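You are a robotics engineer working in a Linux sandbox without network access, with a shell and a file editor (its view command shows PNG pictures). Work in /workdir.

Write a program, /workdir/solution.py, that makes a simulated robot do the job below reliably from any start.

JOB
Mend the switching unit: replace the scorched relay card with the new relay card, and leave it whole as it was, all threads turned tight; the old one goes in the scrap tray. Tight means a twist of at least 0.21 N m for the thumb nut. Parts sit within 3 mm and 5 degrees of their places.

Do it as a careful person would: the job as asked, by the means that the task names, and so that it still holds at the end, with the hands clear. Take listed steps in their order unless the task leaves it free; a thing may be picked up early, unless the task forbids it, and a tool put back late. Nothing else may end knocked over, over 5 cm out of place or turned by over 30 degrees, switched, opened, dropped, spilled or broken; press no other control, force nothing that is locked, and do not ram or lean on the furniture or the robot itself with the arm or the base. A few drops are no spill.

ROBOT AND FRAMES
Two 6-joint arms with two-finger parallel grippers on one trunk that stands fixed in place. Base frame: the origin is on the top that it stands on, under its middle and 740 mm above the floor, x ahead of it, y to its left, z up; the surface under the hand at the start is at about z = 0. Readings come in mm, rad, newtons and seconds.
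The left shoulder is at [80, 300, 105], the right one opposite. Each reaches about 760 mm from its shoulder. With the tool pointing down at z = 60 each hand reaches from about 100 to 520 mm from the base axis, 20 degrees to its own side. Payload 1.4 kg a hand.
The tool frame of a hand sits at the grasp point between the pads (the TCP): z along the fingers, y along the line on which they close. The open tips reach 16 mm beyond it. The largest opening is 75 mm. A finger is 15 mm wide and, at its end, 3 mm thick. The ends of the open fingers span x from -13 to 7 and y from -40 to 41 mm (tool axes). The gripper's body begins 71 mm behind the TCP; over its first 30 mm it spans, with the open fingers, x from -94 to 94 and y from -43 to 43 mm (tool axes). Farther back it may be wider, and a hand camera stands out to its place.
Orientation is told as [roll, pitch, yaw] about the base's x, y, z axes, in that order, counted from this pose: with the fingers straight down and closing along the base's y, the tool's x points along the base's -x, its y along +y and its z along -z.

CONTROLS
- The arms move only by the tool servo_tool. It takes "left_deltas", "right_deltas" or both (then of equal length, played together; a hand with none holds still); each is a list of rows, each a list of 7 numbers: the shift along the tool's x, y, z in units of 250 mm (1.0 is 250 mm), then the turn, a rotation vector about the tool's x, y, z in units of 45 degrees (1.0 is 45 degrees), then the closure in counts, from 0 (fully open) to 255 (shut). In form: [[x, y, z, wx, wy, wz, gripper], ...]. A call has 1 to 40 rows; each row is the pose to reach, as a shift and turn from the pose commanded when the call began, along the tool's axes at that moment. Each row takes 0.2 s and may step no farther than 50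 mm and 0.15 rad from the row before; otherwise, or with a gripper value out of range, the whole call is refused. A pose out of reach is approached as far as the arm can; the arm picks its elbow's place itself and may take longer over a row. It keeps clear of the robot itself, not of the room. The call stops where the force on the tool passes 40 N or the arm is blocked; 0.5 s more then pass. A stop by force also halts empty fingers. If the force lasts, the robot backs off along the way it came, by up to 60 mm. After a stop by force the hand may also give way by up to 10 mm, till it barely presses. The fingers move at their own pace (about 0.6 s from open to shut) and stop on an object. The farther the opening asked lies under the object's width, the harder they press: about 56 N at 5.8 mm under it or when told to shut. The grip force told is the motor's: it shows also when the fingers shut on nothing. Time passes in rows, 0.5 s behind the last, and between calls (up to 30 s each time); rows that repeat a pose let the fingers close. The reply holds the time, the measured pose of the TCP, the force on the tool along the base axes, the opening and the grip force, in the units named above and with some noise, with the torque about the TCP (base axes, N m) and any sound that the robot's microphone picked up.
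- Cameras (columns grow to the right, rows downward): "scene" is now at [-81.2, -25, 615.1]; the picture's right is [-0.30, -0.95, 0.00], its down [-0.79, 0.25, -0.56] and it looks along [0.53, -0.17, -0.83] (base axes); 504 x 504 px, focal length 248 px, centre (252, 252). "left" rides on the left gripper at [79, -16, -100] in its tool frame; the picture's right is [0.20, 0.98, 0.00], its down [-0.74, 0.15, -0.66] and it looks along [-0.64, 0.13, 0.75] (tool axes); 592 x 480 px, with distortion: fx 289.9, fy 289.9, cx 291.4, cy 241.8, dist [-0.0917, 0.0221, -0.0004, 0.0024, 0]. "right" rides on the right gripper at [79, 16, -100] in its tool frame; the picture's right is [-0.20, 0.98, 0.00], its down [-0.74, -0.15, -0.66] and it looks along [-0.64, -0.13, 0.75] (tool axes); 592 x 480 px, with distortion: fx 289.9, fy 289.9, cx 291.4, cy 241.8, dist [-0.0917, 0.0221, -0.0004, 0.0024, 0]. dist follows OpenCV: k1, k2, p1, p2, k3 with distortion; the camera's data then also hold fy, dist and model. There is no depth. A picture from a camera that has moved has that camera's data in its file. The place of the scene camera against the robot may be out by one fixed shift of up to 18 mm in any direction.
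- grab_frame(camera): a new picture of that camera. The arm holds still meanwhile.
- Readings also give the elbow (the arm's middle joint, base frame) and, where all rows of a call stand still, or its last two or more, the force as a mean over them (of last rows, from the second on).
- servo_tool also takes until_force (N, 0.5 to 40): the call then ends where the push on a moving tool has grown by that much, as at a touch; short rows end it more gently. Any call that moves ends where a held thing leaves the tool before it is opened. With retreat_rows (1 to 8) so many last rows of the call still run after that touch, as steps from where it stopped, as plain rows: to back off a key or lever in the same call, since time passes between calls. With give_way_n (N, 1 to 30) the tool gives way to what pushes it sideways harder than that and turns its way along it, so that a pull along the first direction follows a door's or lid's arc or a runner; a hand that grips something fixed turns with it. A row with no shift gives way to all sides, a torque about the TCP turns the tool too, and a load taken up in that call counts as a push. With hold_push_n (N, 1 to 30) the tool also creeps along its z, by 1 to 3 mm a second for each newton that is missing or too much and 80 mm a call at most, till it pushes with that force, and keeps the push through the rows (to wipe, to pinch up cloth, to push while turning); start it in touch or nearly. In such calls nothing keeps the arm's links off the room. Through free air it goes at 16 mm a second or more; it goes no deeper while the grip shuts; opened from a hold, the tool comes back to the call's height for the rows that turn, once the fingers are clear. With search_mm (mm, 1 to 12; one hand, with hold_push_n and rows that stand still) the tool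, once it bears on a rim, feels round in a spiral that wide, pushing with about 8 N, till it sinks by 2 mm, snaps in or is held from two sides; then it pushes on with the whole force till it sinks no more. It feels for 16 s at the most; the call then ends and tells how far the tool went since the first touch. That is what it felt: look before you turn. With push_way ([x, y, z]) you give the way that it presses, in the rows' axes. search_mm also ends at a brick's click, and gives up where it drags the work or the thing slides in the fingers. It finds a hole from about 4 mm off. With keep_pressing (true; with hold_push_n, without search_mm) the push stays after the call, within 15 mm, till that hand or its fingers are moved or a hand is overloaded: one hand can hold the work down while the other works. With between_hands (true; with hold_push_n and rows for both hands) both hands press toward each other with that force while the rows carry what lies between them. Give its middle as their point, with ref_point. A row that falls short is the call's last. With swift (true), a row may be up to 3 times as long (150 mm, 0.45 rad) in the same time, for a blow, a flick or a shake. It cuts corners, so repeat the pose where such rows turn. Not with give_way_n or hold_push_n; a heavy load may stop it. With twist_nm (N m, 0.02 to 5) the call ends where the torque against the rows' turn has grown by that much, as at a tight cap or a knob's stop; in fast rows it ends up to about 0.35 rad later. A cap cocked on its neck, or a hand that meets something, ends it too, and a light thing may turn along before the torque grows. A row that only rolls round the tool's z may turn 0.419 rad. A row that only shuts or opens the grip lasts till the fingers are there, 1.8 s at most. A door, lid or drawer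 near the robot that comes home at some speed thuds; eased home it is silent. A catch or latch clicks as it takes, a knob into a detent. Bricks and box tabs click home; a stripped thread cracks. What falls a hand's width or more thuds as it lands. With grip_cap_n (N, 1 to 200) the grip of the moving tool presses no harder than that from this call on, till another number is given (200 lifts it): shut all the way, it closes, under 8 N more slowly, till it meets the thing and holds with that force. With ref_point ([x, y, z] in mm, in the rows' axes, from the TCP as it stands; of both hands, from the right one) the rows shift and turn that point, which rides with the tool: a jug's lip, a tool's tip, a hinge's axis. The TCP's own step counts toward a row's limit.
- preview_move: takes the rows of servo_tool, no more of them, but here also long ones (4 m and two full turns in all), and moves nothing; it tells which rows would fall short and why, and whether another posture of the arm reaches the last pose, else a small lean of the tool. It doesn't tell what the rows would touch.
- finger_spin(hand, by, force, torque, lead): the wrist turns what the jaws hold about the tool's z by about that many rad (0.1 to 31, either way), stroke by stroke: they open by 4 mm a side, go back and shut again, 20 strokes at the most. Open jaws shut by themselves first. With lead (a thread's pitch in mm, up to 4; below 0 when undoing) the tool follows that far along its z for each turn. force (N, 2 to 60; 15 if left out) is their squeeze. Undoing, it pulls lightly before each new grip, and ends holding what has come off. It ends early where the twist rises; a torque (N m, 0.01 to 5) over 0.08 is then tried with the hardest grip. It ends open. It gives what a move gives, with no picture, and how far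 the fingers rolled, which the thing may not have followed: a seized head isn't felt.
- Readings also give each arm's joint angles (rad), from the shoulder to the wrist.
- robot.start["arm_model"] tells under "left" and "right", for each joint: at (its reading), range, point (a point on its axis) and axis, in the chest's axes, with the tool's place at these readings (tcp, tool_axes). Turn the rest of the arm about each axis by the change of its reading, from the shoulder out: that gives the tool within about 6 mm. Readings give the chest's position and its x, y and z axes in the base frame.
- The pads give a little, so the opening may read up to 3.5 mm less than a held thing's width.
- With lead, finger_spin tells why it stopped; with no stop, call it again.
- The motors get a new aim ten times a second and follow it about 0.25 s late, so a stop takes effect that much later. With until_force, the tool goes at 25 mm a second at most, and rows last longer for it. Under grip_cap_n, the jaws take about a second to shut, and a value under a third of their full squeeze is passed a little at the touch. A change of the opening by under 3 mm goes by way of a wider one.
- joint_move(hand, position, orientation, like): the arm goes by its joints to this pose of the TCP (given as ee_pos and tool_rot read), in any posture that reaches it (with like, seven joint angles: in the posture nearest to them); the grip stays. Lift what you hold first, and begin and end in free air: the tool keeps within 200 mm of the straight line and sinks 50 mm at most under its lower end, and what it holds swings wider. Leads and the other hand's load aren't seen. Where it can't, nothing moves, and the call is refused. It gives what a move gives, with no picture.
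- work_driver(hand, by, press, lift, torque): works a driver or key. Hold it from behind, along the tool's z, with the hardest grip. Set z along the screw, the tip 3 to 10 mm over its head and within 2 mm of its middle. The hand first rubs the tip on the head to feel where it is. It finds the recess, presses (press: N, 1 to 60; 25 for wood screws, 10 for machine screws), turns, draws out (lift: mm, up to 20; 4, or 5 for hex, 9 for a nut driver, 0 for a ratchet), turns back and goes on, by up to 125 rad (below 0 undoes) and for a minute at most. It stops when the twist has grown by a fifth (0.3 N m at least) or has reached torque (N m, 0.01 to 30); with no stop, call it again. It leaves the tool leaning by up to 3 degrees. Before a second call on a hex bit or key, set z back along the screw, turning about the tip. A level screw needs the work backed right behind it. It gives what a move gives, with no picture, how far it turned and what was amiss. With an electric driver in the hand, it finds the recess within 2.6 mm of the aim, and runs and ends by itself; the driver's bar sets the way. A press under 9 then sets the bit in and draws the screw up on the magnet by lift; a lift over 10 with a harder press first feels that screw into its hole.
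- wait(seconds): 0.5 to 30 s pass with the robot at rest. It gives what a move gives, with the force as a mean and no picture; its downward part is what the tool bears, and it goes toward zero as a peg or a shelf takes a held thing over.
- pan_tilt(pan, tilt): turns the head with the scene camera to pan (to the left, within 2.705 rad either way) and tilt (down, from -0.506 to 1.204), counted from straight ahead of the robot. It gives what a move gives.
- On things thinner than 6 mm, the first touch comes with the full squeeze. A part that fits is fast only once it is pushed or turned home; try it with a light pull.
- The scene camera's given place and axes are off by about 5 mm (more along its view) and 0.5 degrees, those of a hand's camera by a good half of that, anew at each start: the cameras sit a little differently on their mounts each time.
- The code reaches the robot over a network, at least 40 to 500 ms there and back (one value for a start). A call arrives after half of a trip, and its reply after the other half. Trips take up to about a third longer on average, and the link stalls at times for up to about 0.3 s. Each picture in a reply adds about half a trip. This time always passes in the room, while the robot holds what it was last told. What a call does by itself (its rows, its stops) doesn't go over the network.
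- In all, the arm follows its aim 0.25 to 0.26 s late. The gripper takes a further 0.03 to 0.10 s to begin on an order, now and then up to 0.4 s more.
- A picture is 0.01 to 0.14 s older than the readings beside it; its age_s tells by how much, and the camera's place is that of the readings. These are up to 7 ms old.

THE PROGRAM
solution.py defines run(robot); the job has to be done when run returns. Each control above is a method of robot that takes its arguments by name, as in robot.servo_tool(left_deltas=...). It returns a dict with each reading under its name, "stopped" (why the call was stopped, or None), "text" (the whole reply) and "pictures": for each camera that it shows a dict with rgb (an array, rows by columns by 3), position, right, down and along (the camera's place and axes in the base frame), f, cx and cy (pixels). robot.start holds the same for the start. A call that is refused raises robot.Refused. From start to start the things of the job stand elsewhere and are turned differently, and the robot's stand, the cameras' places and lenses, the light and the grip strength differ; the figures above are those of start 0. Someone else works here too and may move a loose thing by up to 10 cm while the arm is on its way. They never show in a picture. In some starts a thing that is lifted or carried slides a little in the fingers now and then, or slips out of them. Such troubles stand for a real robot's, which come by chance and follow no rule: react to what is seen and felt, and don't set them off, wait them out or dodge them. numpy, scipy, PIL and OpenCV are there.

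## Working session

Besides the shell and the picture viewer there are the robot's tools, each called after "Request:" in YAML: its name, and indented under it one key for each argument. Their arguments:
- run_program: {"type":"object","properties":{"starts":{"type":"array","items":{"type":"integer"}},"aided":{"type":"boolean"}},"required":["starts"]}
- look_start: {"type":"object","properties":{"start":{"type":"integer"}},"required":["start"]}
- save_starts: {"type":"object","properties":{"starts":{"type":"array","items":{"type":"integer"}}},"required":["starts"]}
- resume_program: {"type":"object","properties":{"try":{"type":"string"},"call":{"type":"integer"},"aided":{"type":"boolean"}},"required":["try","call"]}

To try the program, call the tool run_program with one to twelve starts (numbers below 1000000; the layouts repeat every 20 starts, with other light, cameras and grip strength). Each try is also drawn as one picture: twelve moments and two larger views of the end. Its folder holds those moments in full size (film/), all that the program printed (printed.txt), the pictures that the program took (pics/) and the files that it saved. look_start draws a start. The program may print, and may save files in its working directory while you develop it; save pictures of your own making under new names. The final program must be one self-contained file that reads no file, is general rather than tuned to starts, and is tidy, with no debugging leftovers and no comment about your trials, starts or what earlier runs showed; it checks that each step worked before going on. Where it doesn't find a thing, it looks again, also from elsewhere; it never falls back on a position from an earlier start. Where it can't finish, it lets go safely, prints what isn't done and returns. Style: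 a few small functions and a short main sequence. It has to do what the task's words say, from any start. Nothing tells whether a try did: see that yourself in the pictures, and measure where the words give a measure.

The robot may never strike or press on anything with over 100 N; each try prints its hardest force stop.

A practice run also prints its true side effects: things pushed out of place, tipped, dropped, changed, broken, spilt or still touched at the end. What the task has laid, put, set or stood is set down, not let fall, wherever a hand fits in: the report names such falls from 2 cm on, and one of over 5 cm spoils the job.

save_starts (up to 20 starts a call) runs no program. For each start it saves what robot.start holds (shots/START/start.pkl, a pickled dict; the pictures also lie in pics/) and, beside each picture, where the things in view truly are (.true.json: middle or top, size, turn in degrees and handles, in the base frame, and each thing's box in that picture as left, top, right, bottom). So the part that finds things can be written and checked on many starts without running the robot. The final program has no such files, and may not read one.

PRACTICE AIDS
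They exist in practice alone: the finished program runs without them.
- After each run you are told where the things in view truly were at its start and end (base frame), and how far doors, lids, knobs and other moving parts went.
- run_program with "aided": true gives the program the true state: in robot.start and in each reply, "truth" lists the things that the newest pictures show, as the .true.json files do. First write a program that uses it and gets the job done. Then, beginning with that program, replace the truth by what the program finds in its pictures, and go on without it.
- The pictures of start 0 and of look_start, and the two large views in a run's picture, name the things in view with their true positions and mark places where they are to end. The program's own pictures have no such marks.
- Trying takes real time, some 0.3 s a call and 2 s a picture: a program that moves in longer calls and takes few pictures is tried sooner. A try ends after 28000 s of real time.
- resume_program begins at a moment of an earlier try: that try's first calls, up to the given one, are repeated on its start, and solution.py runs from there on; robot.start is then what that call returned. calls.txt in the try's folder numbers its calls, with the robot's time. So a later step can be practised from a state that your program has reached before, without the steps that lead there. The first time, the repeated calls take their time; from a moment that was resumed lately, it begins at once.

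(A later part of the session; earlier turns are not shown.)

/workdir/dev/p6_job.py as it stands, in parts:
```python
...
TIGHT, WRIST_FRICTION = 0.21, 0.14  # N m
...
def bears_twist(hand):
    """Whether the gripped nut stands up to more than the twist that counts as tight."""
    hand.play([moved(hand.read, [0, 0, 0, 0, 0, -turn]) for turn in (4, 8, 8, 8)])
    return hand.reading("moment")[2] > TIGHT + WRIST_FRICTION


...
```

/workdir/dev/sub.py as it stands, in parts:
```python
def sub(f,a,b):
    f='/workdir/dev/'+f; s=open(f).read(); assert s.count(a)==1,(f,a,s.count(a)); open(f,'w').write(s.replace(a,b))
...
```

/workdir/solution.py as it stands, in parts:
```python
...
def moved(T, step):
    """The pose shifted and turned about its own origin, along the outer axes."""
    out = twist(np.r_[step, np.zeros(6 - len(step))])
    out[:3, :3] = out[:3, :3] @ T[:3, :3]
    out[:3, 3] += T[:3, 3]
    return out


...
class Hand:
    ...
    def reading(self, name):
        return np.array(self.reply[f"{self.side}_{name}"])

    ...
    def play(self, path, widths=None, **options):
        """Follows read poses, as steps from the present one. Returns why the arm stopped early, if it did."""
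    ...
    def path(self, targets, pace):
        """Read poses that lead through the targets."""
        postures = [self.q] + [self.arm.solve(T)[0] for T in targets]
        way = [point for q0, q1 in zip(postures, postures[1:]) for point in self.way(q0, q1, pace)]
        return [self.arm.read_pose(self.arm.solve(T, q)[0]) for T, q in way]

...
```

```bash
cd /workdir; sed -n 520,1000p solution.py
```

```text
class Arm:
    """An arm's kinematics, with a model, learnt from sightings, of how its true pose departs from its readings."""
    SPREAD = np.r_[[11, 11, 3, 1.5, 1.5, 1], np.tile([1.5, 1.5, 1.5, 0.5, 0.5, 0.5], 6), [1, 1, 1, 2, 2, 4]]
    NOISE = np.array([0.8, 0.8, 0.6, 0.3, 0.3, 0.2])

    def __init__(self, model, chest):
        self.at, self.point, self.axis, limits = (
            np.array(model[key], float)[JOINTS] for key in ("at", "point", "axis", "range"))
        self.low, self.high = limits[:, 0] + 0.04, limits[:, 1] - 0.04
        self.chest, self.tool = pose(*chest), pose(*model["tcp"])
        self.tool[:3, :3] = Rotation.from_matrix(np.transpose(model["tool_axes"])).as_matrix()
        self.foot = carry(self.chest, self.point[0])[:2]
        self.normal, self.evidence = np.eye(len(self.SPREAD)), np.zeros(len(self.SPREAD))
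        self.errors = np.zeros(len(self.SPREAD))
        self.last_seen, self.residue = np.zeros(6), np.zeros(6)

    def chain(self, q):
        """The pose that is read at these joint angles, and its slopes by each link's errors and by the joints."""
        T, frames = self.chest, []
        for point, axis, angle in zip(self.point, self.axis, q - self.at):
            turn = twist(np.r_[point, np.degrees(angle) * axis])
            frames.append((T[:3, :3], carry(T, point)))
            turn[:3, 3] -= turn[:3, :3] @ point
            T = T @ turn
        T = T @ self.tool
        links = np.zeros((7, 6, 6))
        for link, (R, origin) in zip(links, frames + [(T[:3, :3], T[:3, 3])]):
            x, y, z = np.radians(T[:3, 3] - origin)
            link[:3, :3] = link[3:, 3:] = R
            link[:3, 3:] = np.array([[0, z, -y], [-z, 0, x], [y, -x, 0]]) @ R
        return T, np.hstack([*links, np.einsum("jab,jb->aj", links[:6, :, 3:], self.axis)])

    def read_pose(self, q):
        return self.chain(q)[0]

    def elbow(self, q):
        point = self.point[2]
        for origin, axis, angle in zip(self.point[1::-1], self.axis[1::-1], (q - self.at)[1::-1]):
            point = origin + Rotation.from_rotvec(angle * axis).apply(point - origin)
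        return carry(self.chest, point)

    def departure(self, q, slopes):
        """The step from the read pose to the true one. Near the last sighting, what the model left over counts too."""
        return slopes @ self.errors + self.residue * np.exp(-np.sum((q - self.last_seen) ** 2) / 0.5)

    def true_pose(self, q, read=None):
        T, slopes = self.chain(q)
        return moved(T if read is None else read, self.departure(q, slopes))

    def doubt(self, q):
        """Covariance of the true pose."""
        slopes = self.chain(q)[1] * self.SPREAD
        return slopes @ np.linalg.solve(self.normal, slopes.T) + np.diag(self.NOISE ** 2)

    def learn(self, q, read, seen, information):
        rows = self.chain(q)[1] * self.SPREAD
        weighted = rows.T @ inv(inv(information + 1e-6 * np.eye(6)) + np.diag(self.NOISE ** 2))
        self.normal += weighted @ rows
        self.evidence += weighted @ gap(read, seen)
        scaled = np.linalg.solve(self.normal, self.evidence)
        self.errors, self.last_seen, self.residue = scaled * self.SPREAD, q, gap(read, seen) - rows @ scaled

    def bearing(self, T):
        return np.degrees(np.arctan2(*(T[:2, 3] - self.foot)[::-1]))

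    def solve(self, target, q=None):
        """Joint angles for a true pose, leaning the tool if need be, and by how much they miss (mm and degrees)."""
        weights = np.array([1, 1, 1, 0.3, 0.3, 0.6])
        if q is None:
            bearing = self.bearing(target)
            roll = wrapped(yaw_of(target) - bearing)
            q = np.radians([bearing * self.axis[0, 2], 17, 86, 75, 90, roll * self.axis[5, 2]])
        q = q.clip(self.low, self.high)
        for _ in range(40):
            T, slopes = self.chain(q)
            miss = gap(moved(T, self.departure(q, slopes)), target)
            J, free = slopes[:, -6:] * weights[:, None], np.ones(6, bool)
            for _ in range(3):
                usable = J * free
                step = np.radians(np.linalg.solve(usable.T @ usable + 1e-3 * np.eye(6), usable.T @ (miss * weights)))
                free &= ~((q <= self.low) & (step < 0) | (q >= self.high) & (step > 0))
            if np.abs(step).max() < 1e-4:
                break
            q = np.clip(q + step * min(1, 0.3 / np.abs(step).max()), self.low, self.high)
        return q, norm(miss)


class Hand:
    """One arm with its gripper and camera. Targets are true poses of the TCP.
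    At its retreat the hand is out of the other's way and of the scene camera's sight, but still over the bench."""
    ROW_UNITS = np.array([250, 250, 250, 45, 45, 45])
    TRAVEL_LEVEL = STUD_TOP + 19

    def __init__(self, robot, side, bench_ends):
        self.robot, self.side, self.sign = robot, side, 1 if side == "left" else -1
        self.arm, self.camera = Arm(robot.start["arm_model"][side], robot.start["chest position"]), Camera(robot, side)
        self.reply, self.width, self.resting = robot.start, 75, False
        self.load, self.hold, self.trail, self.mishaps, self.barred, self.heard = None, None, [], [], [], ""
        room = np.clip(self.arm.foot[1] + 170 * self.sign, bench_ends[0] + 170, bench_ends[1] - 170) - self.arm.foot[1]
        self.retreat = pose(*self.arm.foot, 170, np.degrees(np.arcsin(room / 230))) @ pose(230) @ DOWN
        view = self.camera.view(robot.start)
        self.mount = inv(Fit(view, self.fingers(), inv(view.told) @ self.read, [3, 2, 3, 0.3, 0.3, 0.3]).pose)

    def reading(self, name):
        return np.array(self.reply[f"{self.side}_{name}"])

    def fingers(self):
        return Shape(finger_pieces(self.reading("opening"), self.sign))

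    @property
    def q(self):
        return self.reading("joint angles")[JOINTS]

    @property
    def read(self):
        return pose(*self.reading("ee_pos"), *np.degrees(self.reading("tool_rot"))[::-1]) @ DOWN

    @property
    def pose(self):
        return self.arm.true_pose(self.q, self.read)

    def way(self, q0, q1, pace):
        """True poses, each with a posture near it, along a straight way that is bent round the arm's own foot."""
        A, B = self.arm.true_pose(q0), self.arm.true_pose(q1)
        step = gap(A, B)
        nearest = min(230, norm(A[:2, 3] - self.arm.foot), norm(B[:2, 3] - self.arm.foot))
        count = int(max(norm(step[:3]) / pace, norm(step[3:]) / 6, np.abs(q1 - q0)[[0, 5]].sum() / 0.12)) + 1
        for share in np.arange(1, count + 1) / count:
            q = q0 + share * (q1 - q0)
            T = self.arm.true_pose(q)
            T[:3, 3] = A[:3, 3] + share * step[:3]
            outward = T[:2, 3] - self.arm.foot
            T[:2, 3] = self.arm.foot + outward * max(1, nearest / norm(outward))
            yield T, q

    def play(self, path, widths=None, **options):
        """Follows read poses, as steps from the present one. Returns why the arm stopped early, if it did."""
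        start, rows = self.read, []
        for A, B, width in zip([start] + path, path, widths or [self.width] * len(path)):
            way = gap(A, B)
            count = int(max(norm(way[:3]) / 48, norm(way[3:]) / 8.2) / (3 if options.get("swift") else 1)) + 1
            rows += [(moved(A, way * (k + 1) / count), width) for k in range(count)]
        self.resting, self.width = False, rows[-1][1]
        for done in range(0, len(rows), 40):
            batch = rows[done:done + 40]
            deltas = [[*untwist(inv(start) @ T) / self.ROW_UNITS, round(255 * (1 - width / 75))] for T, width in batch]
            self.reply = self.robot.servo_tool(**{f"{self.side}_deltas": deltas}, **options)
            self.heard += str(self.reply.get("heard") or "")
            self.follow_load()
            if self.reply["stopped"]:
                break
            start = batch[-1][0]
        return self.reply["stopped"]

    def follow_load(self):
        if self.load:
            self.load.pose = self.pose @ self.hold
            if self.reading("opening") < 4:
                part, self.load = self.load, None
                part.lose("slipped out of the fingers")

    def path(self, targets, pace):
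        """Read poses that lead through the targets."""
        postures = [self.q] + [self.arm.solve(T)[0] for T in targets]
        way = [point for q0, q1 in zip(postures, postures[1:]) for point in self.way(q0, q1, pace)]
        return [self.arm.read_pose(self.arm.solve(T, q)[0]) for T, q in way]

    def move(self, *targets, pace=30, **options):
        self.trail = [self.read] + self.path(targets, pace)
        return self.play(self.trail[1:], **options)

    def meets_body(self, target):
        """Whether the robot foresees that the arm would meet its body on the way to the target."""
        path = self.path([self.aloft(target), target], 15)[::-2][39::-1]
        deltas = [[*untwist(inv(self.read) @ T) / self.ROW_UNITS, 0] for T in path]
        return "robot's body" in self.robot.preview_move(**{f"{self.side}_deltas": deltas})["text"]

    def fail(self, what, where=None):
        """Ends the step, and keeps the pose in mind so that the next try takes another."""
        self.mishaps.append(self.pose if where is None else where)
        raise Trouble(f"the {self.side} hand {what}")

    def back_off(self, path, target):
        """Follows the path back. An empty hand then rises, and goes outward if it is close to its arm's foot."""
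        outward = path[-1][:2, 3] - self.arm.foot
        outward *= np.clip(160 / norm(outward) - 1, 0, 0.2)
        self.play(path if self.load else path + [moved(path[-1], [*outward, 30])])
        self.fail("was held up on its way", target)

    def pass_through(self, *targets, pace=30):
        """Moves through the targets. If the arm is held up, it backs off the way it came."""
        if self.move(*targets, pace=pace) or norm(gap(self.pose, targets[-1])[:3]) > 25:
            self.back_off(self.trail[np.argmin([norm(gap(self.read, T)) for T in self.trail])::-1][:7], targets[-1])

    def go(self, target, within=0.8, pace=15):
        """Moves through free air, and makes up for what the soft arm falls short by."""
        misses = []
        for _ in range(3):
            self.pass_through(target, pace=pace)
            misses.append(gap(self.pose, target))
            if norm(misses[-1]) < within:
                return
        if norm(misses[-1][:3]) > 9:
            self.back_off([moved(self.read, -sum(misses))], target)

    def aloft(self, T):
        """The pose over T at which the fingers and their load pass over everything on the bench."""
        points = [gripper_points(0, self.sign)] + ([carry(self.hold, self.load.shape.corners)] if self.load else [])
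        return raised(T, self.TRAVEL_LEVEL - carry(T, np.vstack(points))[:, 2].min())

    def travel(self, target):
        """Goes up, then across to the pose aloft of the target."""
        level = max(T[2, 3] for T in (self.pose, self.aloft(self.pose), self.aloft(target)))
        self.pass_through(raised(self.pose, level - self.pose[2, 3]), self.aloft(target))

    def jaws(self, width, **options):
        self.play([self.read], [min(width, 75)], **options)

    def rest(self):
        if not self.resting:
            self.pass_through(self.aloft(self.pose), self.retreat)
            self.resting = True


# ---------------------------------------------------------------- the things of the job

class Thing:
    """Something on the bench. period is the turn after which it looks the same, berth how far the gripper keeps off."""

    def __init__(self, name, pieces, period=360, tint=None, clear=False, berth=4):
        self.name, self.period, self.tint, self.berth = name, period, tint, berth
        self.shape, self.pose = Shape(pieces, clear=clear), None

    def alike(self, T):
        return [T @ pose(yaw=yaw) for yaw in range(0, 360, self.period)]


class Part(Thing):
    """A part of the unit. seat is its pose in the unit, entry the height over it at which it is free,
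    and each grip gives the place of the fingertips, the tool's yaw and the part's width there."""

    def __init__(self, name, pieces, seat, entry, grips, **looks):
        super().__init__(name, pieces, **looks)
        self.seat, self.entry, self.grips, self.round = seat, entry, grips, self.period < 90
        self.spot, self.lost = None, False
        size = self.shape.corners.max(0)
        self.middle = (0, 0, 0.6 * size[2])
        self.footprint = box(np.linspace(-size[0], size[0], 3), np.linspace(-size[1], size[1], 9), (0,))

    @property
    def tipped(self):
        return tilt_of(self.pose) > 45

    def stood(self, spot, attitude, step):
        """The part in this attitude, resting on the spot and turned all round in steps of so many degrees."""
        turned = [spot @ pose(yaw=yaw) @ attitude for yaw in range(0, 360, step)]
        return [moved(T, spot[:3, 3] - [*carry(T, self.middle)[:2], carry(T, self.shape.corners)[:, 2].min()])
                for T in turned]

    def offset(self, goal):
        """The part's step from the goal, or from the pose like it that lies nearest."""
        step = min((gap(T, self.pose) for T in self.alike(goal)), key=norm)
        return step * [1, 1, 1, 1, 1, not self.round]

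    def proud(self, goal):
        """How far the corner that is raised most stands over where it would be at the goal."""
        return np.max(carry(self.pose, self.shape.corners)[:, 2] - carry(goal, self.shape.corners)[:, 2])

    def lose(self, how):
        self.lost = True
        raise Trouble(f"the {self.name} {how}")


class Job:
    def __init__(self, robot):
        self.robot, self.camera = robot, Camera(robot, "scene")
        self.chart = Chart(self.camera.view(robot.start))
        self.sides, self.black_at_first, self.viewpoints = self.chart.sides(), None, []
        self.hands = [Hand(robot, side, self.sides) for side in ("left", "right")]
        self.unit = Thing("switching unit", unit_pieces())
        self.tray = Thing("scrap tray", tray_pieces(), period=180, tint=RED_TINT)
        self.leaflet = Thing("leaflet", leaflet_pieces(265), berth=20)
        ends = (("left", 1), ("right", -1))
        grips = [((0, 0, NUT_GRIP), yaw, 28.5) for yaw in range(0, 360, 30)]
        self.nuts = [Part(f"{side} thumb nut", nut_pieces(), pose(0, end * STUD_Y, 72), 16, grips,
                          period=30, tint=RED_TINT) for side, end in ends]
        grips = [((0, 45 * end, 0.7), -90 * end, 56) for _, end in ends]
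        self.guard = Part("guard", guard_pieces(), pose(z=64), 24, grips, period=180, clear=True)
        grips = [((0, 0, 13), yaw, 23.5) for yaw in (-90, 90)] + [((0, 0, 17), yaw, 38) for yaw in (0, 180)]
        self.plugs = [Part(f"{side} link plug", plug_pieces(), pose(0, end * 52, 37), 10, grips,
                           period=180, tint=GREEN_TINT) for side, end in ends]
        grips = [((2, 0, 11), yaw, 28) for yaw in (-90, 90)] + [((2, 0, 16.5), yaw, 53) for yaw in (0, 180)]
        self.old_card = Part("scorched relay card", card_pieces(scorched=True), pose(z=30), 9, grips, tint=ORANGE_TINT)
        self.new_card = Part("new relay card", card_pieces(), pose(z=30), 9, grips, tint=ORANGE_TINT)
        self.fitted = [self.old_card, *self.plugs, self.guard, *self.nuts]
        self.things = [self.unit, self.tray, self.leaflet, self.new_card, *self.fitted]

    def home(self, part):
        return self.unit.pose @ part.seat

    def seated(self, part):
        step = part.offset(self.home(part))
        in_place = norm(step[:2]) < 5 and abs(step[2]) < part.entry and tilt_of(part.pose) < 15
        return in_place and not part.lost and not self.holder(part)

    def holder(self, part):
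        return next((hand for hand in self.hands if hand.load is part), None)

    def nearest_hand(self, T):
        return min(self.hands, key=lambda hand: norm(T[:2, 3] - hand.arm.foot))

    def known(self, *but):
        return [thing for thing in self.things if thing.pose is not None and thing not in but]

    def scene(self, *but):
        return [(thing.shape, thing.pose) for thing in self.known(*but)]

    def rest(self, but=None):
        for hand in self.hands:
            if hand is not but:
                hand.rest()


# ---------------------------------------------------------------- seeing

def fit_thing(job, view, thing, guess, spread, searches=3):
    """Fits a thing from a guess in the base frame; the other things and the fingers may hide parts of it."""
    if np.ndim(spread) == 1:
        spread = axes_change(pose(*guess[:3, 3]), guess) * spread
    return Fit(view, thing.shape, inv(view.place) @ guess, spread, view.staged(job.scene(thing)), searches)


def sight(job, view, thing, spread, guesses=None, least=0.5):
    """Takes the thing's pose from the view, if it shows there. Where it fits badly, it is sought farther afield too."""
    found = []
    for widening, handicap in ((1, 0), (2.5, 0.08)):
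        fits = [fit_thing(job, view, thing, guess, widening * np.array(spread)) for guess in guesses or [thing.pose]]
        found += [(fit.quality * (fit.count > 20) - handicap, view.place @ fit.pose) for fit in fits]
        quality, seen = max(found, key=first)
        if quality > 0.7:
            break
    if tilt_of(seen) > 110:  # the dark edges of a card's back fade into the shade
        least /= 2
    if quality > least:
        thing.pose = seen
    return quality > least


def look(job, hand):
    """Takes a picture with the hand's camera, and from it the hand's true pose and the pose of its load."""
    view = hand.camera.grab()
    view.place, view.foreground = hand.pose @ hand.mount, [(hand.fingers(), inv(hand.mount))]
    if hand.load:
        spread = axes_change(hand.pose @ pose(z=10), hand.load.pose) * [2.5, 0.7, 2.5, 1, 4, 1]
        view.shows_load = sight(job, view, hand.load, spread, least=0.45)
        hand.hold = inv(hand.pose) @ hand.load.pose
    if job.unit.pose is not None:
        change = axes_change(pose(*hand.pose[:3, 3]), job.unit.pose)
        fit = fit_thing(job, view, job.unit, job.unit.pose, 1.3 * change @ np.linalg.cholesky(hand.arm.doubt(hand.q)))
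        view.shows_unit = fit.quality > 0.45 and fit.count > 100
        if view.shows_unit:
            seen = job.unit.pose @ inv(hand.mount @ fit.pose)
            hand.arm.learn(hand.q, hand.read, seen, change.T @ fit.information @ change)
            view.place = hand.pose @ hand.mount
            hand.follow_load()
    return view


def survey(job):
    """A chart of the bench from the scene camera, with the arms out of the way."""
    job.rest()
    view = job.camera.grab()
    if job.unit.pose is not None:
        fit = fit_thing(job, view, job.unit, job.unit.pose, [4, 4, 4, 0.2, 0.2, 0.2])
        if fit.quality > 0.6:
            view.place = job.unit.pose @ inv(fit.pose)
    job.chart = Chart(view)
    return job.chart


def look_at(job, thing, place, height):
    """A chart from so far over a place, if a hand gets there, and from a new side if the place was looked at before."""
    def rated(hand, turn, lean, shift):
        T = moved(pose(*place[:3, 3], hand.arm.bearing(place) + turn, lean), (shift, 0, height)) @ DOWN
        stale = any(norm(gap(T, used)) < 55 for used in job.viewpoints)
        return abs(lean) / 2 + abs(shift) / 5 + 12 * stale + awkwardness(job, hand, thing, T, 60), hand, T

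    cost, hand, stand = min((rated(hand, turn, lean, shift) for hand in job.hands for turn in (0, -45, 45, -90, 90)
                             for lean in (0, -20) for shift in (0, 50, -50)), key=first)
    if cost > 2 * HARD:
        return None
    job.viewpoints.append(stand)
    job.rest(but=hand)
    hand.width = 0 if hand.load else 75
    hand.travel(stand)
    hand.go(stand, within=5)
    return Chart(look(job, hand))


def charts(job, thing):
    """Charts from the scene camera, then from the hands' cameras: where the thing is likeliest, then all over."""
    yield survey(job)
    if thing.pose is not None:
        places = [thing.pose[:2, 3]]
    else:
        places = job.chart.patches(job.chart.tinted(thing.tint), job.scene())[:3] if thing.tint else []
    for place in places + [(370, 0), (300, 170), (300, -170), (180, 0), (330, 350), (330, -350)]:
        if chart := look_at(job, thing, pose(*place), 150):
            yield chart


def locate(job, chart, thing, shape, yaws=range(-90, 90, 10)):
    """Takes the pose of a large thing that stands on the bench from the chart, if this shape of it shows there."""
    allowed, place = chart.in_view & ~chart.hidden(job.scene(thing, job.old_card)), chart.middle
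    for _ in range(2):
        likeness, found = chart.likeliest(shape, thing.shape, [pose(*place, 0, yaw) for yaw in yaws], allowed)
        place = found[:2, 3] if likeness > 0.3 else place
    if likeness > 0.5:
        thing.pose = found
        sight(job, chart.view, thing, [8, 8, 0.01, 0.01, 0.01, 6], least=0.3)
    return likeness > 0.5


def find(job, thing, shape=None):
    if not any(locate(job, chart, thing, shape or thing.shape) for chart in charts(job, thing)):
        raise Trouble(f"the {thing.name} is nowhere to be seen")


def find_things(job):
    job.robot.pan_tilt(pan=0, tilt=1.0)
    closed = unit_pieces() + placed(card_pieces(scorched=True), job.old_card.seat)
    closed = [piece for piece in closed if np.ptp(piece[0], axis=0).max() > 25]
    closed += [(carry(job.guard.seat, job.guard.shape.corners), (125, 130, 130), 0)]
    closed += [piece for nut in job.nuts for piece in placed(nut_pieces()[:1], nut.seat)]
    find(job, job.unit, Shape(closed))
    job.black_at_first = ndimage.binary_dilation(job.chart.black(), iterations=2)
    for part in job.fitted:
        part.pose = job.home(part)
    locate(job, job.chart, job.leaflet, Shape(leaflet_pieces(15)), range(-44, 45, 2))
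    for thing in (job.tray, job.new_card):
        find(job, thing)


def get_bearings(job, hand):
    """Shows the unit to a hand's camera from several sides, so that the arm's errors become known."""
    job.rest(but=hand)
    sightings = 0
    for x, y, yaw in ((0, 40, 0), (-20, 90, 80), (0, 70, -70), (-30, 20, -30), (0, 100, 30), (20, 60, 0)):
        place = job.unit.pose @ pose(x, y * hand.sign)
        hand.travel(pose(*place[:3, 3], hand.arm.bearing(place) + (yaw + 20) * hand.sign) @ DOWN)
        hand.jaws(75)
        sightings += look(job, hand).shows_unit
        if sightings == 3:
            return
    raise Trouble(f"the {hand.side} hand's camera does not find the unit")


# ---------------------------------------------------------------- planning

Plan = namedtuple("Plan", "cost hand grip width goal")
HARD, HOPELESS = 45, 150  # the awkwardness beyond which another way is sought, and beyond which none is tried


def crowding(job, part, points):
    """How much too near the points come to the robot's posts, the bench's ends, the bench and the things on it."""
    posts = [((0, 0), 80)] + [(hand.arm.foot, 100) for hand in job.hands]
    shift = np.mean([hand.arm.errors[:2] for hand in job.hands], axis=0)
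    cost = sum(2 * max(0, radius - norm(points[:, :2] - shift - post).min()) for post, radius in posts)
    cost += 2 * max(0, job.sides[0] + 35 - points[:, 1].min(), points[:, 1].max() + 35 - job.sides[1])
    cost += 4 * max(0, -points[:, 2].min())
    for thing in job.known(part):
        clearance = thing.shape.clearance(carry(inv(thing.pose), points))
        cost += 4 * max(0, thing.berth - clearance) + 20 * max(0, -clearance)
    return cost


def awkwardness(job, hand, part, T, width):
    """What speaks against a pose of the tool: it is hard to reach, it failed before, or the gripper has no room."""
    points = carry(T, gripper_points(width, hand.sign))
    if tilt_of(T @ DOWN) > 78 or points[:, 2].min() < -8 or any(norm(gap(barred, T)) < 10 for barred in hand.barred):
        return np.inf
```

```bash
cd /workdir; sed -n 1000,1300p solution.py
```

```text
        return np.inf
    if tilt_of(T @ DOWN) > 50:  # a tool held nearly level needs room to back out
        points = np.linspace(points, points - 70 * T[:3, 2], 8).reshape(-1, 3)
    q, miss = hand.arm.solve(T)
    aloft = raised(T, max(0, hand.TRAVEL_LEVEL + 25 - T[2, 3]))
    reach = norm(hand.arm.read_pose(q)[:2, 3] - hand.arm.foot)
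    cost = 10 * miss + 10 * hand.arm.solve(aloft, q)[1] + 10 * max(0, abs(q[5]) - 1.6)
    cost += max(0, 240 - reach) / 10 + max(0, reach - 400) / 30 + max(0, -hand.sign * hand.arm.bearing(T) - 72) / 2
    cost += 2 * max(0, job.sides[0] + 75 - hand.arm.elbow(q)[1], hand.arm.elbow(q)[1] + 75 - job.sides[1])
    cost += sum(max(0, 210 - norm(T[:2, 3] - other.retreat[:2, 3])) for other in job.hands if other is not hand)
    cost += sum(25 for mishap in hand.mishaps if norm(gap(mishap, T) * [1, 1, 0.2, 1, 1, 1]) < 20)
    return cost + crowding(job, part, points)


def sweep(job, hand, part, grip, *ends):
    """How much too near the part, and a gripper that turns it over, swing to anything tall between two poses."""
    postures = [hand.arm.solve(raised(T, hand.TRAVEL_LEVEL - T[2, 3]) @ grip)[0] for T in ends]
    points = np.vstack([carry(inv(grip), part.footprint)] + [gripper_points(0, hand.sign)] * int(part.tipped))
    return crowding(job, part, np.vstack([carry(T, points) for T, _ in hand.way(*postures, 30)]))


def odd_holds(part):
    """Poses of the fingertips, with the width there, from all sides. A card is held by its board's edges or rim."""
    leans = range(0, 360, 18)
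    if part.tint != ORANGE_TINT:
        return [(pose(*part.middle, yaw, lean), width)
                for lean in leans for _, yaw, width in part.grips if yaw % 90 == 0]
    places = [(y, yaw) for y in (0, -18, 18, -36, 36) for yaw in (-90, 90)]
    by_rim = [(pose(18 * side, y, 3.7, pitch=90 * side) @ pose(yaw=yaw), 7.3) for side in (-1, 1) for y, yaw in places]
    return by_rim + [(pose(0, y, 10, yaw, lean), 54.4) for lean in leans for y, yaw in places]


def grips_on(job, part):
    """The ways to hold the part, as (cost, hand, the tool's pose in the part's frame, width)."""
    if hand := job.holder(part):
        return [(0, hand, inv(hand.hold), float(hand.reading("opening")))]
    if part.tipped:
        return [(abs(tips[1, 3]) / 9, hand, tips @ DOWN @ pose(z=1 - TIP), width)
                for tips, width in odd_holds(part) for hand in job.hands]
    threaded = part.round and job.seated(part)
    return [(abs(lean) / 4 + 8 * (tips[2] > 15), hand,
             raised(pose(*tips, yaw, lean), abs(lean) / 10) @ DOWN @ pose(z=-TIP), width)
            for lean in ((0,) if threaded else (0, -14, 14, -26, 26)) for tips, yaw, width in part.grips
            for hand in ([job.nearest_hand(part.pose)] if threaded else job.hands)]


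def best_plan(job, part, start, goals):
    """The hand and grip that take the part from the start to one of the goals most easily."""
    best = Plan(np.inf, *[None] * 4)
    for cost, hand, grip, width in grips_on(job, part):
        cost += 2 * hand.resting
        if cost < best.cost and not hand.load:
            cost += awkwardness(job, hand, part, start @ grip, width)
        if cost < best.cost:
            for goal in goals:
                total = cost + awkwardness(job, hand, part, goal @ grip, width) + norm(gap(start, goal)[3:]) / 45
                if total < best.cost and (total := total + sweep(job, hand, part, grip, start, goal)) < best.cost:
                    best = Plan(total, hand, grip, width, goal)
    return best


def easiest_grip(job, part):
    """The best plan for just taking hold of the part."""
    up_and_down = best_plan(job, part, part.pose, [part.pose])
    return up_and_down._replace(cost=up_and_down.cost / 2)


def bar_grips(job, part):
    """If the part lies in a nook, rules out the grips on it at which an arm would meet the robot's body."""
    if easiest_grip(job, part).cost > HARD / 3:
        job.rest()
        for _, hand, grip, width in grips_on(job, part):
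            if awkwardness(job, hand, part, part.pose @ grip, width) < HOPELESS and hand.meets_body(part.pose @ grip):
                hand.barred.append(part.pose @ grip)


def feasible(part, plan):
    if plan.cost > HOPELESS:
        raise Trouble(f"there is no safe way to move the {part.name}")
    return plan


def free_spots(job, part):
    """Poses on the bare bench at which the part could be laid aside, best first."""
    chart, home, spots = job.chart, job.home(part), []
    taken = job.scene(part)
    taken += [(other.shape, other.spot) for other in job.fitted if other.spot is not None and other is not part]
    room = ndimage.distance_transform_edt(chart.bare() & ~chart.hidden(taken)) * chart.CELL
    places = chart.GRID[30:150:2, 80:-80:4].reshape(-1, 3)
    handiest = carry(job.unit.pose, part.seat[:3, 3] - (110, 0, 0))
    for turn in (0,) if part.round else (0, -30, 30, -60, 60, 90):
        cells = chart.cells(places[:, None] + carry(pose(yaw=yaw_of(home) + turn), part.footprint)).clip(0)
        margin = room[cells[..., 0], cells[..., 1]].min(1)
        cost = norm(places - handiest) + abs(turn) + 5 * np.maximum(0, 30 - margin)
        cost += 3 * np.maximum(0, 225 - places[:, 0]) * (part is not job.guard)  # clear of the nooks by the posts
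        spots += [(cost[k], np.r_[places[k], yaw_of(home) + turn]) for k in np.flatnonzero(margin > 14)]
    given = []
    for _, spot in sorted(spots, key=first):
        if len(given) < 60 and all(norm(spot - other) > 36 for other in given):
            given.append(spot)
            yield pose(*spot)


def choose_spot(job, part, goals=None):
    """Picks a spot to which the part is easily brought, and from which it is easily brought on to the goals."""
    tried, unavoidable = [], easiest_grip(job, part).cost
    for spot in free_spots(job, part):
        cost = best_plan(job, part, part.pose, part.alike(spot)).cost + len(tried) / 2
        tried.append((cost + (best_plan(job, part, spot, goals).cost if goals else 0), spot))
        if min(tried, key=first)[0] < max(8, 1.2 * unavoidable) + len(tried) / 2:
            break
    if not tried:
        raise Trouble(f"there is no room on the bench for the {part.name}")
    part.spot = min(tried, key=first)[1]


# ---------------------------------------------------------------- handling

def close_look(job, part, goals):
    """Looks for the part from just over where it should be."""
    cost, hand, grip, _, _ = best_plan(job, part, part.pose, goals)
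    if cost > HARD:
        _, hand, grip, _, _ = feasible(part, easiest_grip(job, part))
    job.rest(but=hand)
    hand.width = 75
    hand.travel(part.pose @ grip)
    hand.go(raised(part.pose @ grip, 50), within=5)
    guesses = [part.pose @ pose(yaw=yaw) for yaw in ((0, 180) if part.period == 360 else (0,))]
    spread = [1.5, 1.5, 1, 1, 1, 1] if job.seated(part) else [7, 7, 4, 6, 6, 7]
    return sight(job, look(job, hand), part, spread, guesses, 0.6)


def pick(job, part, goals):
    """Takes the part up, unless it is held already, so that it can be brought to one of the goals."""
    if job.holder(part):
        return feasible(part, best_plan(job, part, part.pose, goals))
    if part.lost or not close_look(job, part, goals):
        recover(job, part)
    plan = best_plan(job, part, part.pose, goals)
    if plan.cost > HARD and goals[0][2, 3] > 0 and not (job.seated(part) or part.tipped):
        lay_aside(job, part, goals)
        plan = best_plan(job, part, part.pose, goals)
    take_hold(job, part, feasible(part, plan))
    return plan


def reach_round(job, part, plan):
    """Brings the open fingers to both sides of the part, with a last look on the way."""
    _, hand, grip, width, _ = plan
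    job.rest(but=hand)
    hand.width = min(75, width + 18)
    over = part.pose @ grip
    rise = carry(part.pose, part.shape.corners)[:, 2].max() + TIP + 7 - over[2, 3]
    over = over @ pose(z=rise / over[2, 2]) if tilt_of(part.pose) > 15 else raised(over, rise)
    if norm(gap(hand.pose, over) * [1, 1, 0, 1, 1, 1]) > 30:
        hand.travel(over)
    hand.go(over, within=1.5)
    spread = [1, 1, 0.7, 0.7, 0.7, 1] if job.seated(part) else [2.5, 2.5, 1.5, 2, 2, 2.5]
    if not sight(job, look(job, hand), part, spread):
        part.lose("is no longer where it was")
    deeper = 3 * (part is job.guard and job.seated(part))  # on its pillars the thin guard has room under it
    hand.go(raised(part.pose @ grip, -deeper), within=1, pace=8)


def take_hold(job, part, plan):
    """Shuts the fingers on the part, which centres it between them, and lifts it slowly till it is free."""
    _, hand, grip, width, _ = plan
    reach_round(job, part, plan)
    hand.jaws(0)
    try:
        if abs(hand.reading("opening") - width) > 4:
            hand.fail(f"did not get hold of the {part.name}")
        hand.load, hand.hold = part, twist(untwist(inv(hand.pose) @ part.pose @ grip) * [1, 0, 1, 0, 1, 0]) @ inv(grip)
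        hand.follow_load()
        if not look(job, hand).shows_load:
            part.lose("does not lie right between the fingers")
        hand.go(raised(hand.pose, part.entry + 10), within=5, pace=5)
    except Trouble:
        let_go(hand)
        raise


def let_go(hand):
    hand.load = None
    hand.jaws(hand.reading("opening") + 16)
    hand.pass_through(hand.pose @ pose(z=-32), pace=15)


def hover(job, hand, goal):
    """Holds the load over the goal, and looks how it lies in the fingers now."""
    if norm(hand.load.offset(goal) * [1, 1, 0, 1, 1, 1]) > 20:
        hand.travel(goal @ inv(hand.hold))
    hand.go(raised(goal, 38) @ inv(hand.hold), within=5)
    look(job, hand)


def lower(hand, goal):
    """Lowers the load till it rests on what is under it, and lets go."""
    part = hand.load
    hand.go(raised(goal, 7) @ inv(hand.hold), within=2, pace=10)
    for _ in range(3):
        before = part.pose[2, 3]
        hand.move(raised(goal, -10) @ inv(hand.hold), pace=2.5, until_force=6)
        if part.pose[2, 3] < goal[2, 3] + 1.5 or part.pose[2, 3] > before - 1:
            break
    let_go(hand)


def set_down(job, hand, goal):
    """Stands the load at the goal, and sees that it stays there."""
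    part = hand.load
    hover(job, hand, goal)
    lower(hand, goal)
    settled = moved(goal, part.offset(goal) * [1, 1, 0, 0, 0, 1])
    if not sight(job, look(job, hand), part, [3, 3, 2, 2, 2, 3], [settled]):
        part.lose("did not stay where it was put")


def lay_aside(job, part, goals=None):
    if not job.holder(part):
        if part.lost:
            recover(job, part)
        survey(job)
    choose_spot(job, part, goals)
    if part.round and job.seated(part):
        unscrew(job, part)
    plan = pick(job, part, part.alike(part.spot))
    set_down(job, plan.hand, plan.goal)


def check_tray(job, hand, over):
    hand.travel(over)
    tray, chart = job.tray, Chart(look(job, hand))
    sight(job, chart.view, tray, [6, 6, 1, 0.01, 0.01, 3], [tray.pose @ pose(y=y) for y in (0, -10, 10)])
    if chart.overlap(chart.tinted(tray.tint), [(tray.shape, tray.pose)] + job.scene(tray)) < 0.7:
        raise Trouble("the scrap tray is no longer where it was")


def scrap(job, card):
    """Lays the card in the tray, whichever way up it is. The way round that it sat in the unit is kept in mind."""
    find(job, job.tray)
    if card.lost:
        recover(job, card)
    beds = card.stood(raised(job.tray.pose, TRAY_FLOOR), DOWN if card.tipped else pose(), 180)
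    if job.seated(card) and close_look(job, card, beds) and abs(card.offset(job.home(card))[5]) > 90:
        job.new_card.seat = card.seat = card.seat @ pose(yaw=180)
    _, hand, _, _, goal = pick(job, card, beds)
    bed = inv(job.tray.pose) @ goal
    check_tray(job, hand, goal @ inv(hand.hold))
    set_down(job, hand, job.tray.pose @ bed)
    check_tray(job, hand, hand.pose)


def line_up(job, hand, goal):
    """Brings the load to just over its seat, by what the camera shows of both."""
    part = hand.load
    if norm(part.offset(goal)[:2]) > 10:
        hand.travel(goal @ inv(hand.hold))
    for height in (12, 0, 0, 0):
        hand.go(raised(goal, part.entry + height) @ inv(hand.hold), within=3 if height else 0.7)
        view = look(job, hand)
        if not (view.shows_unit and view.shows_load):
            hand.fail(f"does not see both the {part.name} and its seat")
        if not height and norm(part.offset(goal) * [1, 1, 0, 0.3, 0.3, 1]) < 0.8:
            break


def press_home(job, hand, goal):
    """Lowers the load into its seat, easing it round where it catches on a rim. Tells whether it is in."""
    part, hand.heard = hand.load, ""
    depth = 13 if part in job.plugs else 5
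    hand.move(raised(goal, -depth) @ inv(hand.hold), pace=3)
    look(job, hand)
    if part.proud(goal) > 1.5 and "snap" not in hand.heard:
        middle = moved(hand.read, -part.offset(goal)[:2])
        hand.play([moved(middle, (2 + k / 5) * np.array([np.cos(k), np.sin(k)])) for k in range(14)] + [middle])
    hand.play([raised(hand.read, depth + part.offset(goal)[2] - 1)])
    look(job, hand)
    return "snap" in hand.heard if part in job.plugs else part.proud(goal) < 2.6


def put_in(job, part, short=0):
    """Brings the part into its seat, or to so far short of it."""
    home = job.home(part)
    _, hand, _, _, goal = pick(job, part, part.alike(home) if part.round else [home])
    for _ in range(4):
        line_up(job, hand, goal)
        if press_home(job, hand, raised(goal, short)):
            break
    else:
        hand.fail(f"cannot get the {part.name} into its seat")
    let_go(hand)
    if not sight(job, look(job, hand), part, [0.7, 0.7, 1.5, 2, 2, 2], [raised(goal, short), part.pose]):
        part.lose("did not stay in its seat")
    if part.proud(goal) > short + 2.8 or norm(part.offset(goal) * [1, 1, 0, 0, 0, 0.6]) > 2.8:
        raise Trouble(f"the {part.name} does not sit right")


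# ---------------------------------------------------------------- parts that were moved or have fallen

def landing(job, part, source, point):
```

```bash
cd /workdir; sed -n 1300,1567p solution.py
```

```text
def landing(job, part, source, point):
    """Where a small thing rests that lies on the line from the source to a point of the bench."""
    ray = (point - source) / source[2]
    hits = [shape.cast(carry(inv(T), source), ray[None] @ T[:3, :3])[0][0] for shape, T in job.scene(part)]
    fall = min(source[2], *hits)
    return pose(*(source + (fall - 10) * ray)[:2], source[2] - fall, yaw_of(part.pose))


def card_back(job, chart):
    """The cells that may show the black back of a card that lies face down."""
    return chart.black() & ~job.black_at_first & ~chart.hidden([(job.unit.shape, job.unit.pose)])


def traces(job, chart, part, near):
    """Where the chart hints at the part, nearest first."""
    if part is job.guard:
        score, where = chart.veil(part.shape, job.scene(part))
        return [where] if score > 0.45 else []
    lookalikes = [(thing.shape, thing.pose) for thing in job.known(part)
                  if thing.tint == part.tint or thing is job.leaflet]
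    signs = [(chart.tinted(part.tint), pose())] + [(card_back(job, chart), DOWN)] * (part.tint == ORANGE_TINT)
    found = [landing(job, part, chart.view.place[:3, 3], patch) @ attitude
             for cells, attitude in signs for patch in chart.patches(cells, lookalikes)]
    return sorted(found, key=lambda T: norm(T[:2, 3] - near[:2, 3]))[:4]


def identify_guard(job, chart, guard, trace):
    guesses = [trace @ pose(x, y, 0, yaw) for x in (0, -20, 20) for y in (0, -25, 25) for yaw in (0, 180)]
    seen = sight(job, chart.view, guard, [10, 10, 6, 7, 7, 9], guesses, 0.7)
    return seen and carry(guard.pose, guard.footprint)[:, 2].min() > -6


def match(job, chart, part, cells, guesses, spread, least=0.5):
    """Takes the part's pose from the guess that best fits both the edges in the view and these cells."""
    found = []
    for guess in guesses:
        fit = fit_thing(job, chart.view, part, guess, spread)
        overlap = chart.overlap(cells, [(part.shape, chart.view.place @ fit.pose)] + job.scene(part))
        if fit.quality > least and overlap > 1 - least:
            found.append((fit.quality + overlap, chart.view.place @ fit.pose))
    if found:
        part.pose = max(found, key=first)[1]
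    return bool(found)


def identify_card(job, chart, card, trace):
    """Takes the card's pose from a close view of its sound relays or of its back, lying flat or propped up."""
    def fits(spot):
        attitudes = [pose(pitch=tilt) for tilt in (0, -25, 25, -47, 47)] + [pose(roll=tilt) for tilt in (-25, 25)]
        guesses = [T for attitude in attitudes for T in card.stood(spot, attitude, 30)]
        if tilt_of(spot) > 90:
            return match(job, chart, card, card_back(job, chart), guesses, [10, 10, 7, 8, 8, 10], 0.3)
        guesses = [T @ pose(y=19 * (card is job.old_card)) for T in guesses]
        return sight(job, chart.view, card, [7, 7, 7, 8, 8, 9], guesses, 0.55)

    spots = [spot for spot in traces(job, chart, card, trace) if norm(gap(spot, trace)[:2]) < 70]
    return any(fits(spot) for spot in sorted(spots, key=lambda spot: tilt_of(spot) > 90))


def identify_small(job, chart, part, trace):
    """Takes the pose of a nut or a plug from a close view of its colour, whichever way up it lies."""
    attitudes = [pose(pitch=tilt) for tilt in (0, 30, 90, 180)] + [pose(roll=90)]
    guesses = [T for spot in traces(job, chart, part, trace)[:1]
               for attitude in attitudes for T in part.stood(spot, attitude, 30)]
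    return match(job, chart, part, chart.tinted(part.tint), guesses, [5, 5, 2.5, 3, 3, 10], 0.5)


def search(job, part):
    """Looks closely wherever a picture hints at the part. The clear guard may also lie unseen on the unit."""
    identify = {None: identify_guard, ORANGE_TINT: identify_card}.get(part.tint, identify_small)
    last = part.pose
    below = landing(job, part, raised(last, 10)[:3, 3], last[:3, 3] * (1, 1, 0))
    unseen = [below, job.home(part)] if part is job.guard else []
    for chart in charts(job, part):
        for trace in traces(job, chart, part, last) + unseen:
            if (close := look_at(job, part, trace, 80)) and identify(job, close, part, trace):
                part.pose = min(part.alike(part.pose), key=lambda T: norm(gap(T, last)[3:]))
                return
        unseen = []
    part.lose("is nowhere to be seen")


def turn_over(job, part):
    """Turns a tipped part so far that it settles nearer upright, or else takes it to where there is room for that."""
    def turned(T, spots):
        angles = {"roll": 108, "pitch": 90} if part.tint == ORANGE_TINT else {"roll": 72, "pitch": 72}
        turns = [T @ pose(**{axis: way * angle}) for axis, angle in angles.items() for way in (-1, 1)]
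        return [goal for R in turns if tilt_of(R) < tilt_of(T) - 50
                for spot in spots for goal in part.stood(spot, R, 45)]

    survey(job)
    spots = list(free_spots(job, part))[:30:3]
    plan = best_plan(job, part, part.pose, turned(part.pose, spots))
    if plan.cost > HARD:
        roomy = [T for spot in spots[::2] for T in part.stood(spot, part.pose, 45)
                 if best_plan(job, part, T, turned(T, [spot])).cost < HARD]
        plan = min(plan, best_plan(job, part, part.pose, roomy), key=first)
    take_hold(job, part, feasible(part, plan))
    hover(job, plan.hand, plan.goal)
    lower(plan.hand, plan.goal)


def draw_clear(job, guard):
    """If the fingers have no room beside the guard, slides it sideways with their tips. Tells whether it did."""
    places = [guard.pose @ pose(x) for x in (0, -45, 45)]
    plans = [best_plan(job, guard, T, [T]) for T in places]
    costs = [plan.cost + crowding(job, guard, carry(raised(T, 8), guard.footprint)) for plan, T in zip(plans, places)]
    if guard.pose[2, 3] > 5 or min(costs) > min(costs[0] - 15, HOPELESS):
        return False
    _, hand, grip, _, goal = plans[np.argmin(costs)]
    press = moved(grip, -carry(grip, (0, 0, TIP)))
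    job.rest(but=hand)
    hand.width = 10
    hand.travel(guard.pose @ press)
    hand.go(raised(guard.pose @ press, 14), within=2)
    hand.pass_through(guard.pose @ press, goal @ press, raised(goal @ press, 45), pace=4)
    return True


def recover(job, part):
    """Finds the part again, and sees to it that it can be gripped and, unless it is scrap, stands upright."""
    part.lost = True
    for _ in range(5):
        search(job, part)
        bar_grips(job, part)
        if part.tipped and not (part is job.old_card and tilt_of(part.pose) > 150):
            turn_over(job, part)
        elif not (part is job.guard and draw_clear(job, part)):
            part.lost = False
            return
    part.lose("cannot be got at")


# ---------------------------------------------------------------- thumb nuts

THREAD, END, LEAD = 7.3, 105, 1.25 * 210 / 360  # a nut's travel, half a stroke in degrees and its travel in a stroke
TIGHT, WRIST_FRICTION = 0.21, 0.14  # N m


def on_nut(job, hand, nut, rise, turn):
    """The tool's pose on a nut that stands so far over its seat, turned so far from the middle of the wrist's range."""
    home = job.home(nut)
    return pose(*home[:2, 3], home[2, 3] + rise + NUT_GRIP + TIP, hand.arm.bearing(home) + turn) @ DOWN


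def swing(job, hand, nut, rises, turns, step=21):
    """Read poses for a turn about the nut's axis."""
    count = int(np.ceil(abs(turns[1] - turns[0]) / step)) + 1
    return [hand.arm.read_pose(hand.arm.solve(on_nut(job, hand, nut, rise, turn))[0])
            for rise, turn in zip(np.linspace(*rises, count), np.linspace(*turns, count))][1:]


def swing_back(job, hand, nut, rise, pull, turn):
    """Eases off the pull along the stud, opens the fingers and turns back for the next stroke."""
    back = swing(job, hand, nut, (rise - pull,) * 2, (wrapped(yaw_of(hand.pose) - hand.arm.bearing(nut.pose)), turn))
    hand.play([raised(hand.read, -pull)] * 2 + back, [0, 48] + [48] * len(back), swift=True)


def rise_of(job, hand, nut, turns):
    """How far the nut stands over its seat, as seen from the sides given."""
    job.rest(but=hand)
    hand.width = 48
    hand.travel(on_nut(job, hand, nut, 0, turns[0]))
    for turn in turns:
        hand.go(on_nut(job, hand, nut, 25, turn), within=4)
        if not sight(job, look(job, hand), nut, [0.7, 0.7, 4, 2, 2, 0.01], [raised(job.home(nut), THREAD / 2)]):
            nut.lose("is not on its stud")
    return max(0, nut.offset(job.home(nut))[2])


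def grip_nut(job, hand, nut, rise, turn):
    hand.go(on_nut(job, hand, nut, rise, turn), within=1.5)
    hand.jaws(0)
    if abs(hand.reading("opening") - 28.5) > 4:
        let_go(hand)
        raise Trouble(f"the fingers did not get hold of the {nut.name}")


def unscrew(job, nut):
    """Turns the nut, stroke by stroke, till a light pull lifts it off its stud."""
    hand = job.nearest_hand(nut.pose)
    rise = rise_of(job, hand, nut, (END, -END))
    for _ in range(20):
        grip_nut(job, hand, nut, rise, -END)
        stroke = swing(job, hand, nut, (rise, rise + LEAD), (-END, END))
        hand.play(stroke, swift=True, twist_nm=2 * TIGHT if rise > 4 else 2)
        rise, pull, before = min(rise + LEAD, THREAD + 0.5), 0, hand.pose[2, 3]
        if rise > THREAD:
            hand.play([raised(hand.read, height) for height in (5, 10, 15)])
            pull = 15 - (hand.pose[2, 3] - before)
            if pull < 7:
                hand.load, hand.hold = nut, inv(pose(z=NUT_GRIP + TIP) @ DOWN)
                return hand.go(on_nut(job, hand, nut, 28, END), within=4, pace=5)
        swing_back(job, hand, nut, rise, pull, -END)
    raise Trouble(f"the {nut.name} does not come off")


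def bears_twist(hand):
    """Whether the gripped nut stands up to more than the twist that counts as tight."""
    hand.play([moved(hand.read, [0, 0, 0, 0, 0, -turn]) for turn in (4, 8, 8, 8)])
    return hand.reading("moment")[2] > TIGHT + WRIST_FRICTION


def screw_on(job, nut):
    """Sets the nut on its stud and turns it down, pressing lightly at first and slowly at the end, till it is tight."""
    if not job.seated(nut):
        put_in(job, nut, short=THREAD)
    hand, tight = job.nearest_hand(nut.pose), False
    rise = rise_of(job, hand, nut, (-END, END))
    for _ in range(15):
        grip_nut(job, hand, nut, rise, END)
        press, swift = 3 * (rise > THREAD - 1.5), rise > 1.8
        stroke = swing(job, hand, nut, (rise - press, rise - press - LEAD), (END, -END), 21 if swift else 7)
        if hand.play(stroke, swift=swift, twist_nm=2 * TIGHT) and (tight := bears_twist(hand)):
            break
        rise = max(rise - LEAD, 0)
        swing_back(job, hand, nut, rise, -press, END)
    let_go(hand)
    if rise_of(job, hand, nut, (-60, 60)) > 1.5 or not tight:
        if tight:
            unscrew(job, nut)
        raise Trouble(f"the {nut.name} is not down tight")


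# ---------------------------------------------------------------- the job

def steps_of(job):
    return [("finding the unit, the tray and the new card", find_things),
            *[(f"finding the {hand.side} hand's bearings", get_bearings, hand) for hand in job.hands],
            ("finding room for the guard", choose_spot, job.guard),
            *[(f"taking off the {part.name}", lay_aside, part) for part in (*job.nuts, job.guard, *job.plugs)],
            ("scrapping the scorched relay card", scrap, job.old_card),
            *[(f"putting in the {part.name}", put_in, part) for part in (job.new_card, *job.plugs, job.guard)],
            *[(f"screwing on the {nut.name}", screw_on, nut) for nut in job.nuts]]


def clear_hands(job):
    for hand in job.hands:
        if part := hand.load:
            choose_spot(job, part)
            hanging = DOWN @ hand.hold
            goals = part.stood(part.spot, hanging, 45) if tilt_of(hanging) > 40 else part.alike(part.spot)
            set_down(job, hand, pick(job, part, goals).goal)
    job.rest()


def persist(job, step, *what):
    """Does a step, starting it anew after a mishap, every other time with empty hands. Tells whether it is done."""
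    for failures in range(8):
        try:
            if failures in (2, 4, 6):
                clear_hands(job)
            step(job, *what)
            return True
        except Exception as trouble:  # whatever went wrong, the robot must get to let go safely
            print(f"Mishap: {trouble}.")
    return False


def run(robot):
    job = Job(robot)
    steps = steps_of(job)
    while steps and persist(job, *steps[0][1:]):
        steps.pop(0)
    undone = [step[0] for step in steps]
    if not persist(job, clear_hands):
        undone.append("clearing the hands")
    print("Not done: " + "; ".join(undone) if undone else "The switching unit is mended.")
```

```bash
cd /workdir/dev; cat mkfinal.sh; grep -n "bears_twist\|WRIST_FRICTION" p*.py; cat sub.py
```

```text
cd /workdir/dev
cat p1_geom.py p2_models.py p3_vision.py p3b_chart.py p4_arm.py p5_hand.py p6_job.py | grep -v "self.debug = " | python3 -c "import sys; sys.stdout.write(sys.stdin.read().rstrip()+'\n')" > ../solution.py
python3 - <<'P'
import ast,re,collections
s=open('/workdir/solution.py').read(); t=ast.parse(s)
words=collections.Counter(re.findall(r'[A-Za-z_]\w*',re.sub(r'""".*?"""|#[^\n]*','',s,flags=re.S)))
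names=set()
for n in ast.walk(t):
    if isinstance(n,(ast.FunctionDef,ast.ClassDef)): names.add(n.name)
    if isinstance(n,ast.Name) and isinstance(n.ctx,ast.Store): names.add(n.id)
    if isinstance(n,ast.Attribute) and isinstance(n.ctx,ast.Store): names.add(n.attr)
print('once:',[n for n in names if words[n]<2])
for f in ast.walk(t):
    if isinstance(f,ast.FunctionDef):
        st={n.id for n in ast.walk(f) if isinstance(n,ast.Name) and isinstance(n.ctx,ast.Store)}|{a.arg for a in f.args.args}
        ld={n.id for n in ast.walk(f) if isinstance(n,ast.Name) and isinstance(n.ctx,ast.Load)}
        if st-ld-{'_'}: print(f.name,'unused',st-ld-{'_'})
L=s.splitlines(); print(len(L),'lines; longest',max(map(len,L)),'; over 120:',sum(len(l)>120 for l in L),'; longest fn',sorted(((f.end_lineno-f.lineno+1,f.name) for f in ast.walk(t) if isinstance(f,ast.FunctionDef)))[-4:])
P
p6_job.py:693:TIGHT, WRIST_FRICTION = 0.21, 0.14  # N m
p6_job.py:754:def bears_twist(hand):
p6_job.py:757:    return hand.reading("moment")[2] > TIGHT + WRIST_FRICTION
p6_job.py:770:        if hand.play(stroke, swift=swift, twist_nm=2 * TIGHT) and (tight := bears_twist(hand)):
def sub(f,a,b):
    f='/workdir/dev/'+f; s=open(f).read(); assert s.count(a)==1,(f,a,s.count(a)); open(f,'w').write(s.replace(a,b))
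def between(f,a,b,new):
    f='/workdir/dev/'+f; s=open(f).read(); i=s.index(a); j=s.index(b,i) if b else len(s); open(f,'w').write(s[:i]+new+s[j:])
```

```bash
cd /workdir/dev; cat > /tmp/e.py <<'E'
import sys; sys.path.insert(0,'/workdir/dev')
from sub import *
sub('p6_job.py','''def bears_twist(hand):
    """Whether the gripped nut stands up to more than the twist that counts as tight."""
    hand.play([moved(hand.read, [0, 0, 0, 0, 0, -turn]) for turn in (4, 8, 8, 8)])
    return hand.reading("moment")[2] > TIGHT + WRIST_FRICTION
''','''def bears_twist(hand, nut):
    """Whether the gripped nut stands up to more than the twist that counts as tight."""
    hand.play([moved(hand.read, [0, 0, 0, 0, 0, -turn]) for turn in (4, 8, 8, 8)])
    borne = hand.reading("moment")[2]
    print(f"The {nut.name} bears a twist of {borne:.2f} N m.")
    return borne > TIGHT + WRIST_FRICTION
''')
sub('p6_job.py','(tight := bears_twist(hand))','(tight := bears_twist(hand, nut))')
E
python /tmp/e.py; sh mkfinal.sh; cp ../solution.py final_v7.py; diff final_v6.py final_v7.py; grep -n bears_twist *.py | grep -v "^final\|^p6" | head
```

```text
once: ['run']
1569 lines; longest 120 ; over 120: 0 ; longest fn [(19, 'screw_on'), (20, '__init__'), (20, 'solve'), (22, '__init__')]
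1497c1497
< def bears_twist(hand):
---
> def bears_twist(hand, nut):
1500c1500,1502
<     return hand.reading("moment")[2] > TIGHT + WRIST_FRICTION
---
>     borne = hand.reading("moment")[2]
>     print(f"The {nut.name} bears a twist of {borne:.2f} N m.")
>     return borne > TIGHT + WRIST_FRICTION
1513c1515
<         if hand.play(stroke, swift=swift, twist_nm=2 * TIGHT) and (tight := bears_twist(hand)):
---
>         if hand.play(stroke, swift=swift, twist_nm=2 * TIGHT) and (tight := bears_twist(hand, nut)):
before_wrap.py:1367:def bears_twist(hand):
before_wrap.py:1383:        if hand.play(stroke, swift=swift, twist_nm=2 * TIGHT) and (tight := bears_twist(hand)):
t39.py:10:            out+=' s%d free%.2f T%s'%(len(re.findall(r'jaws<grip_nut',st)),max(free) if free else 9,re.findall(r' bears_twist.*Mz (\S+)',st))
```

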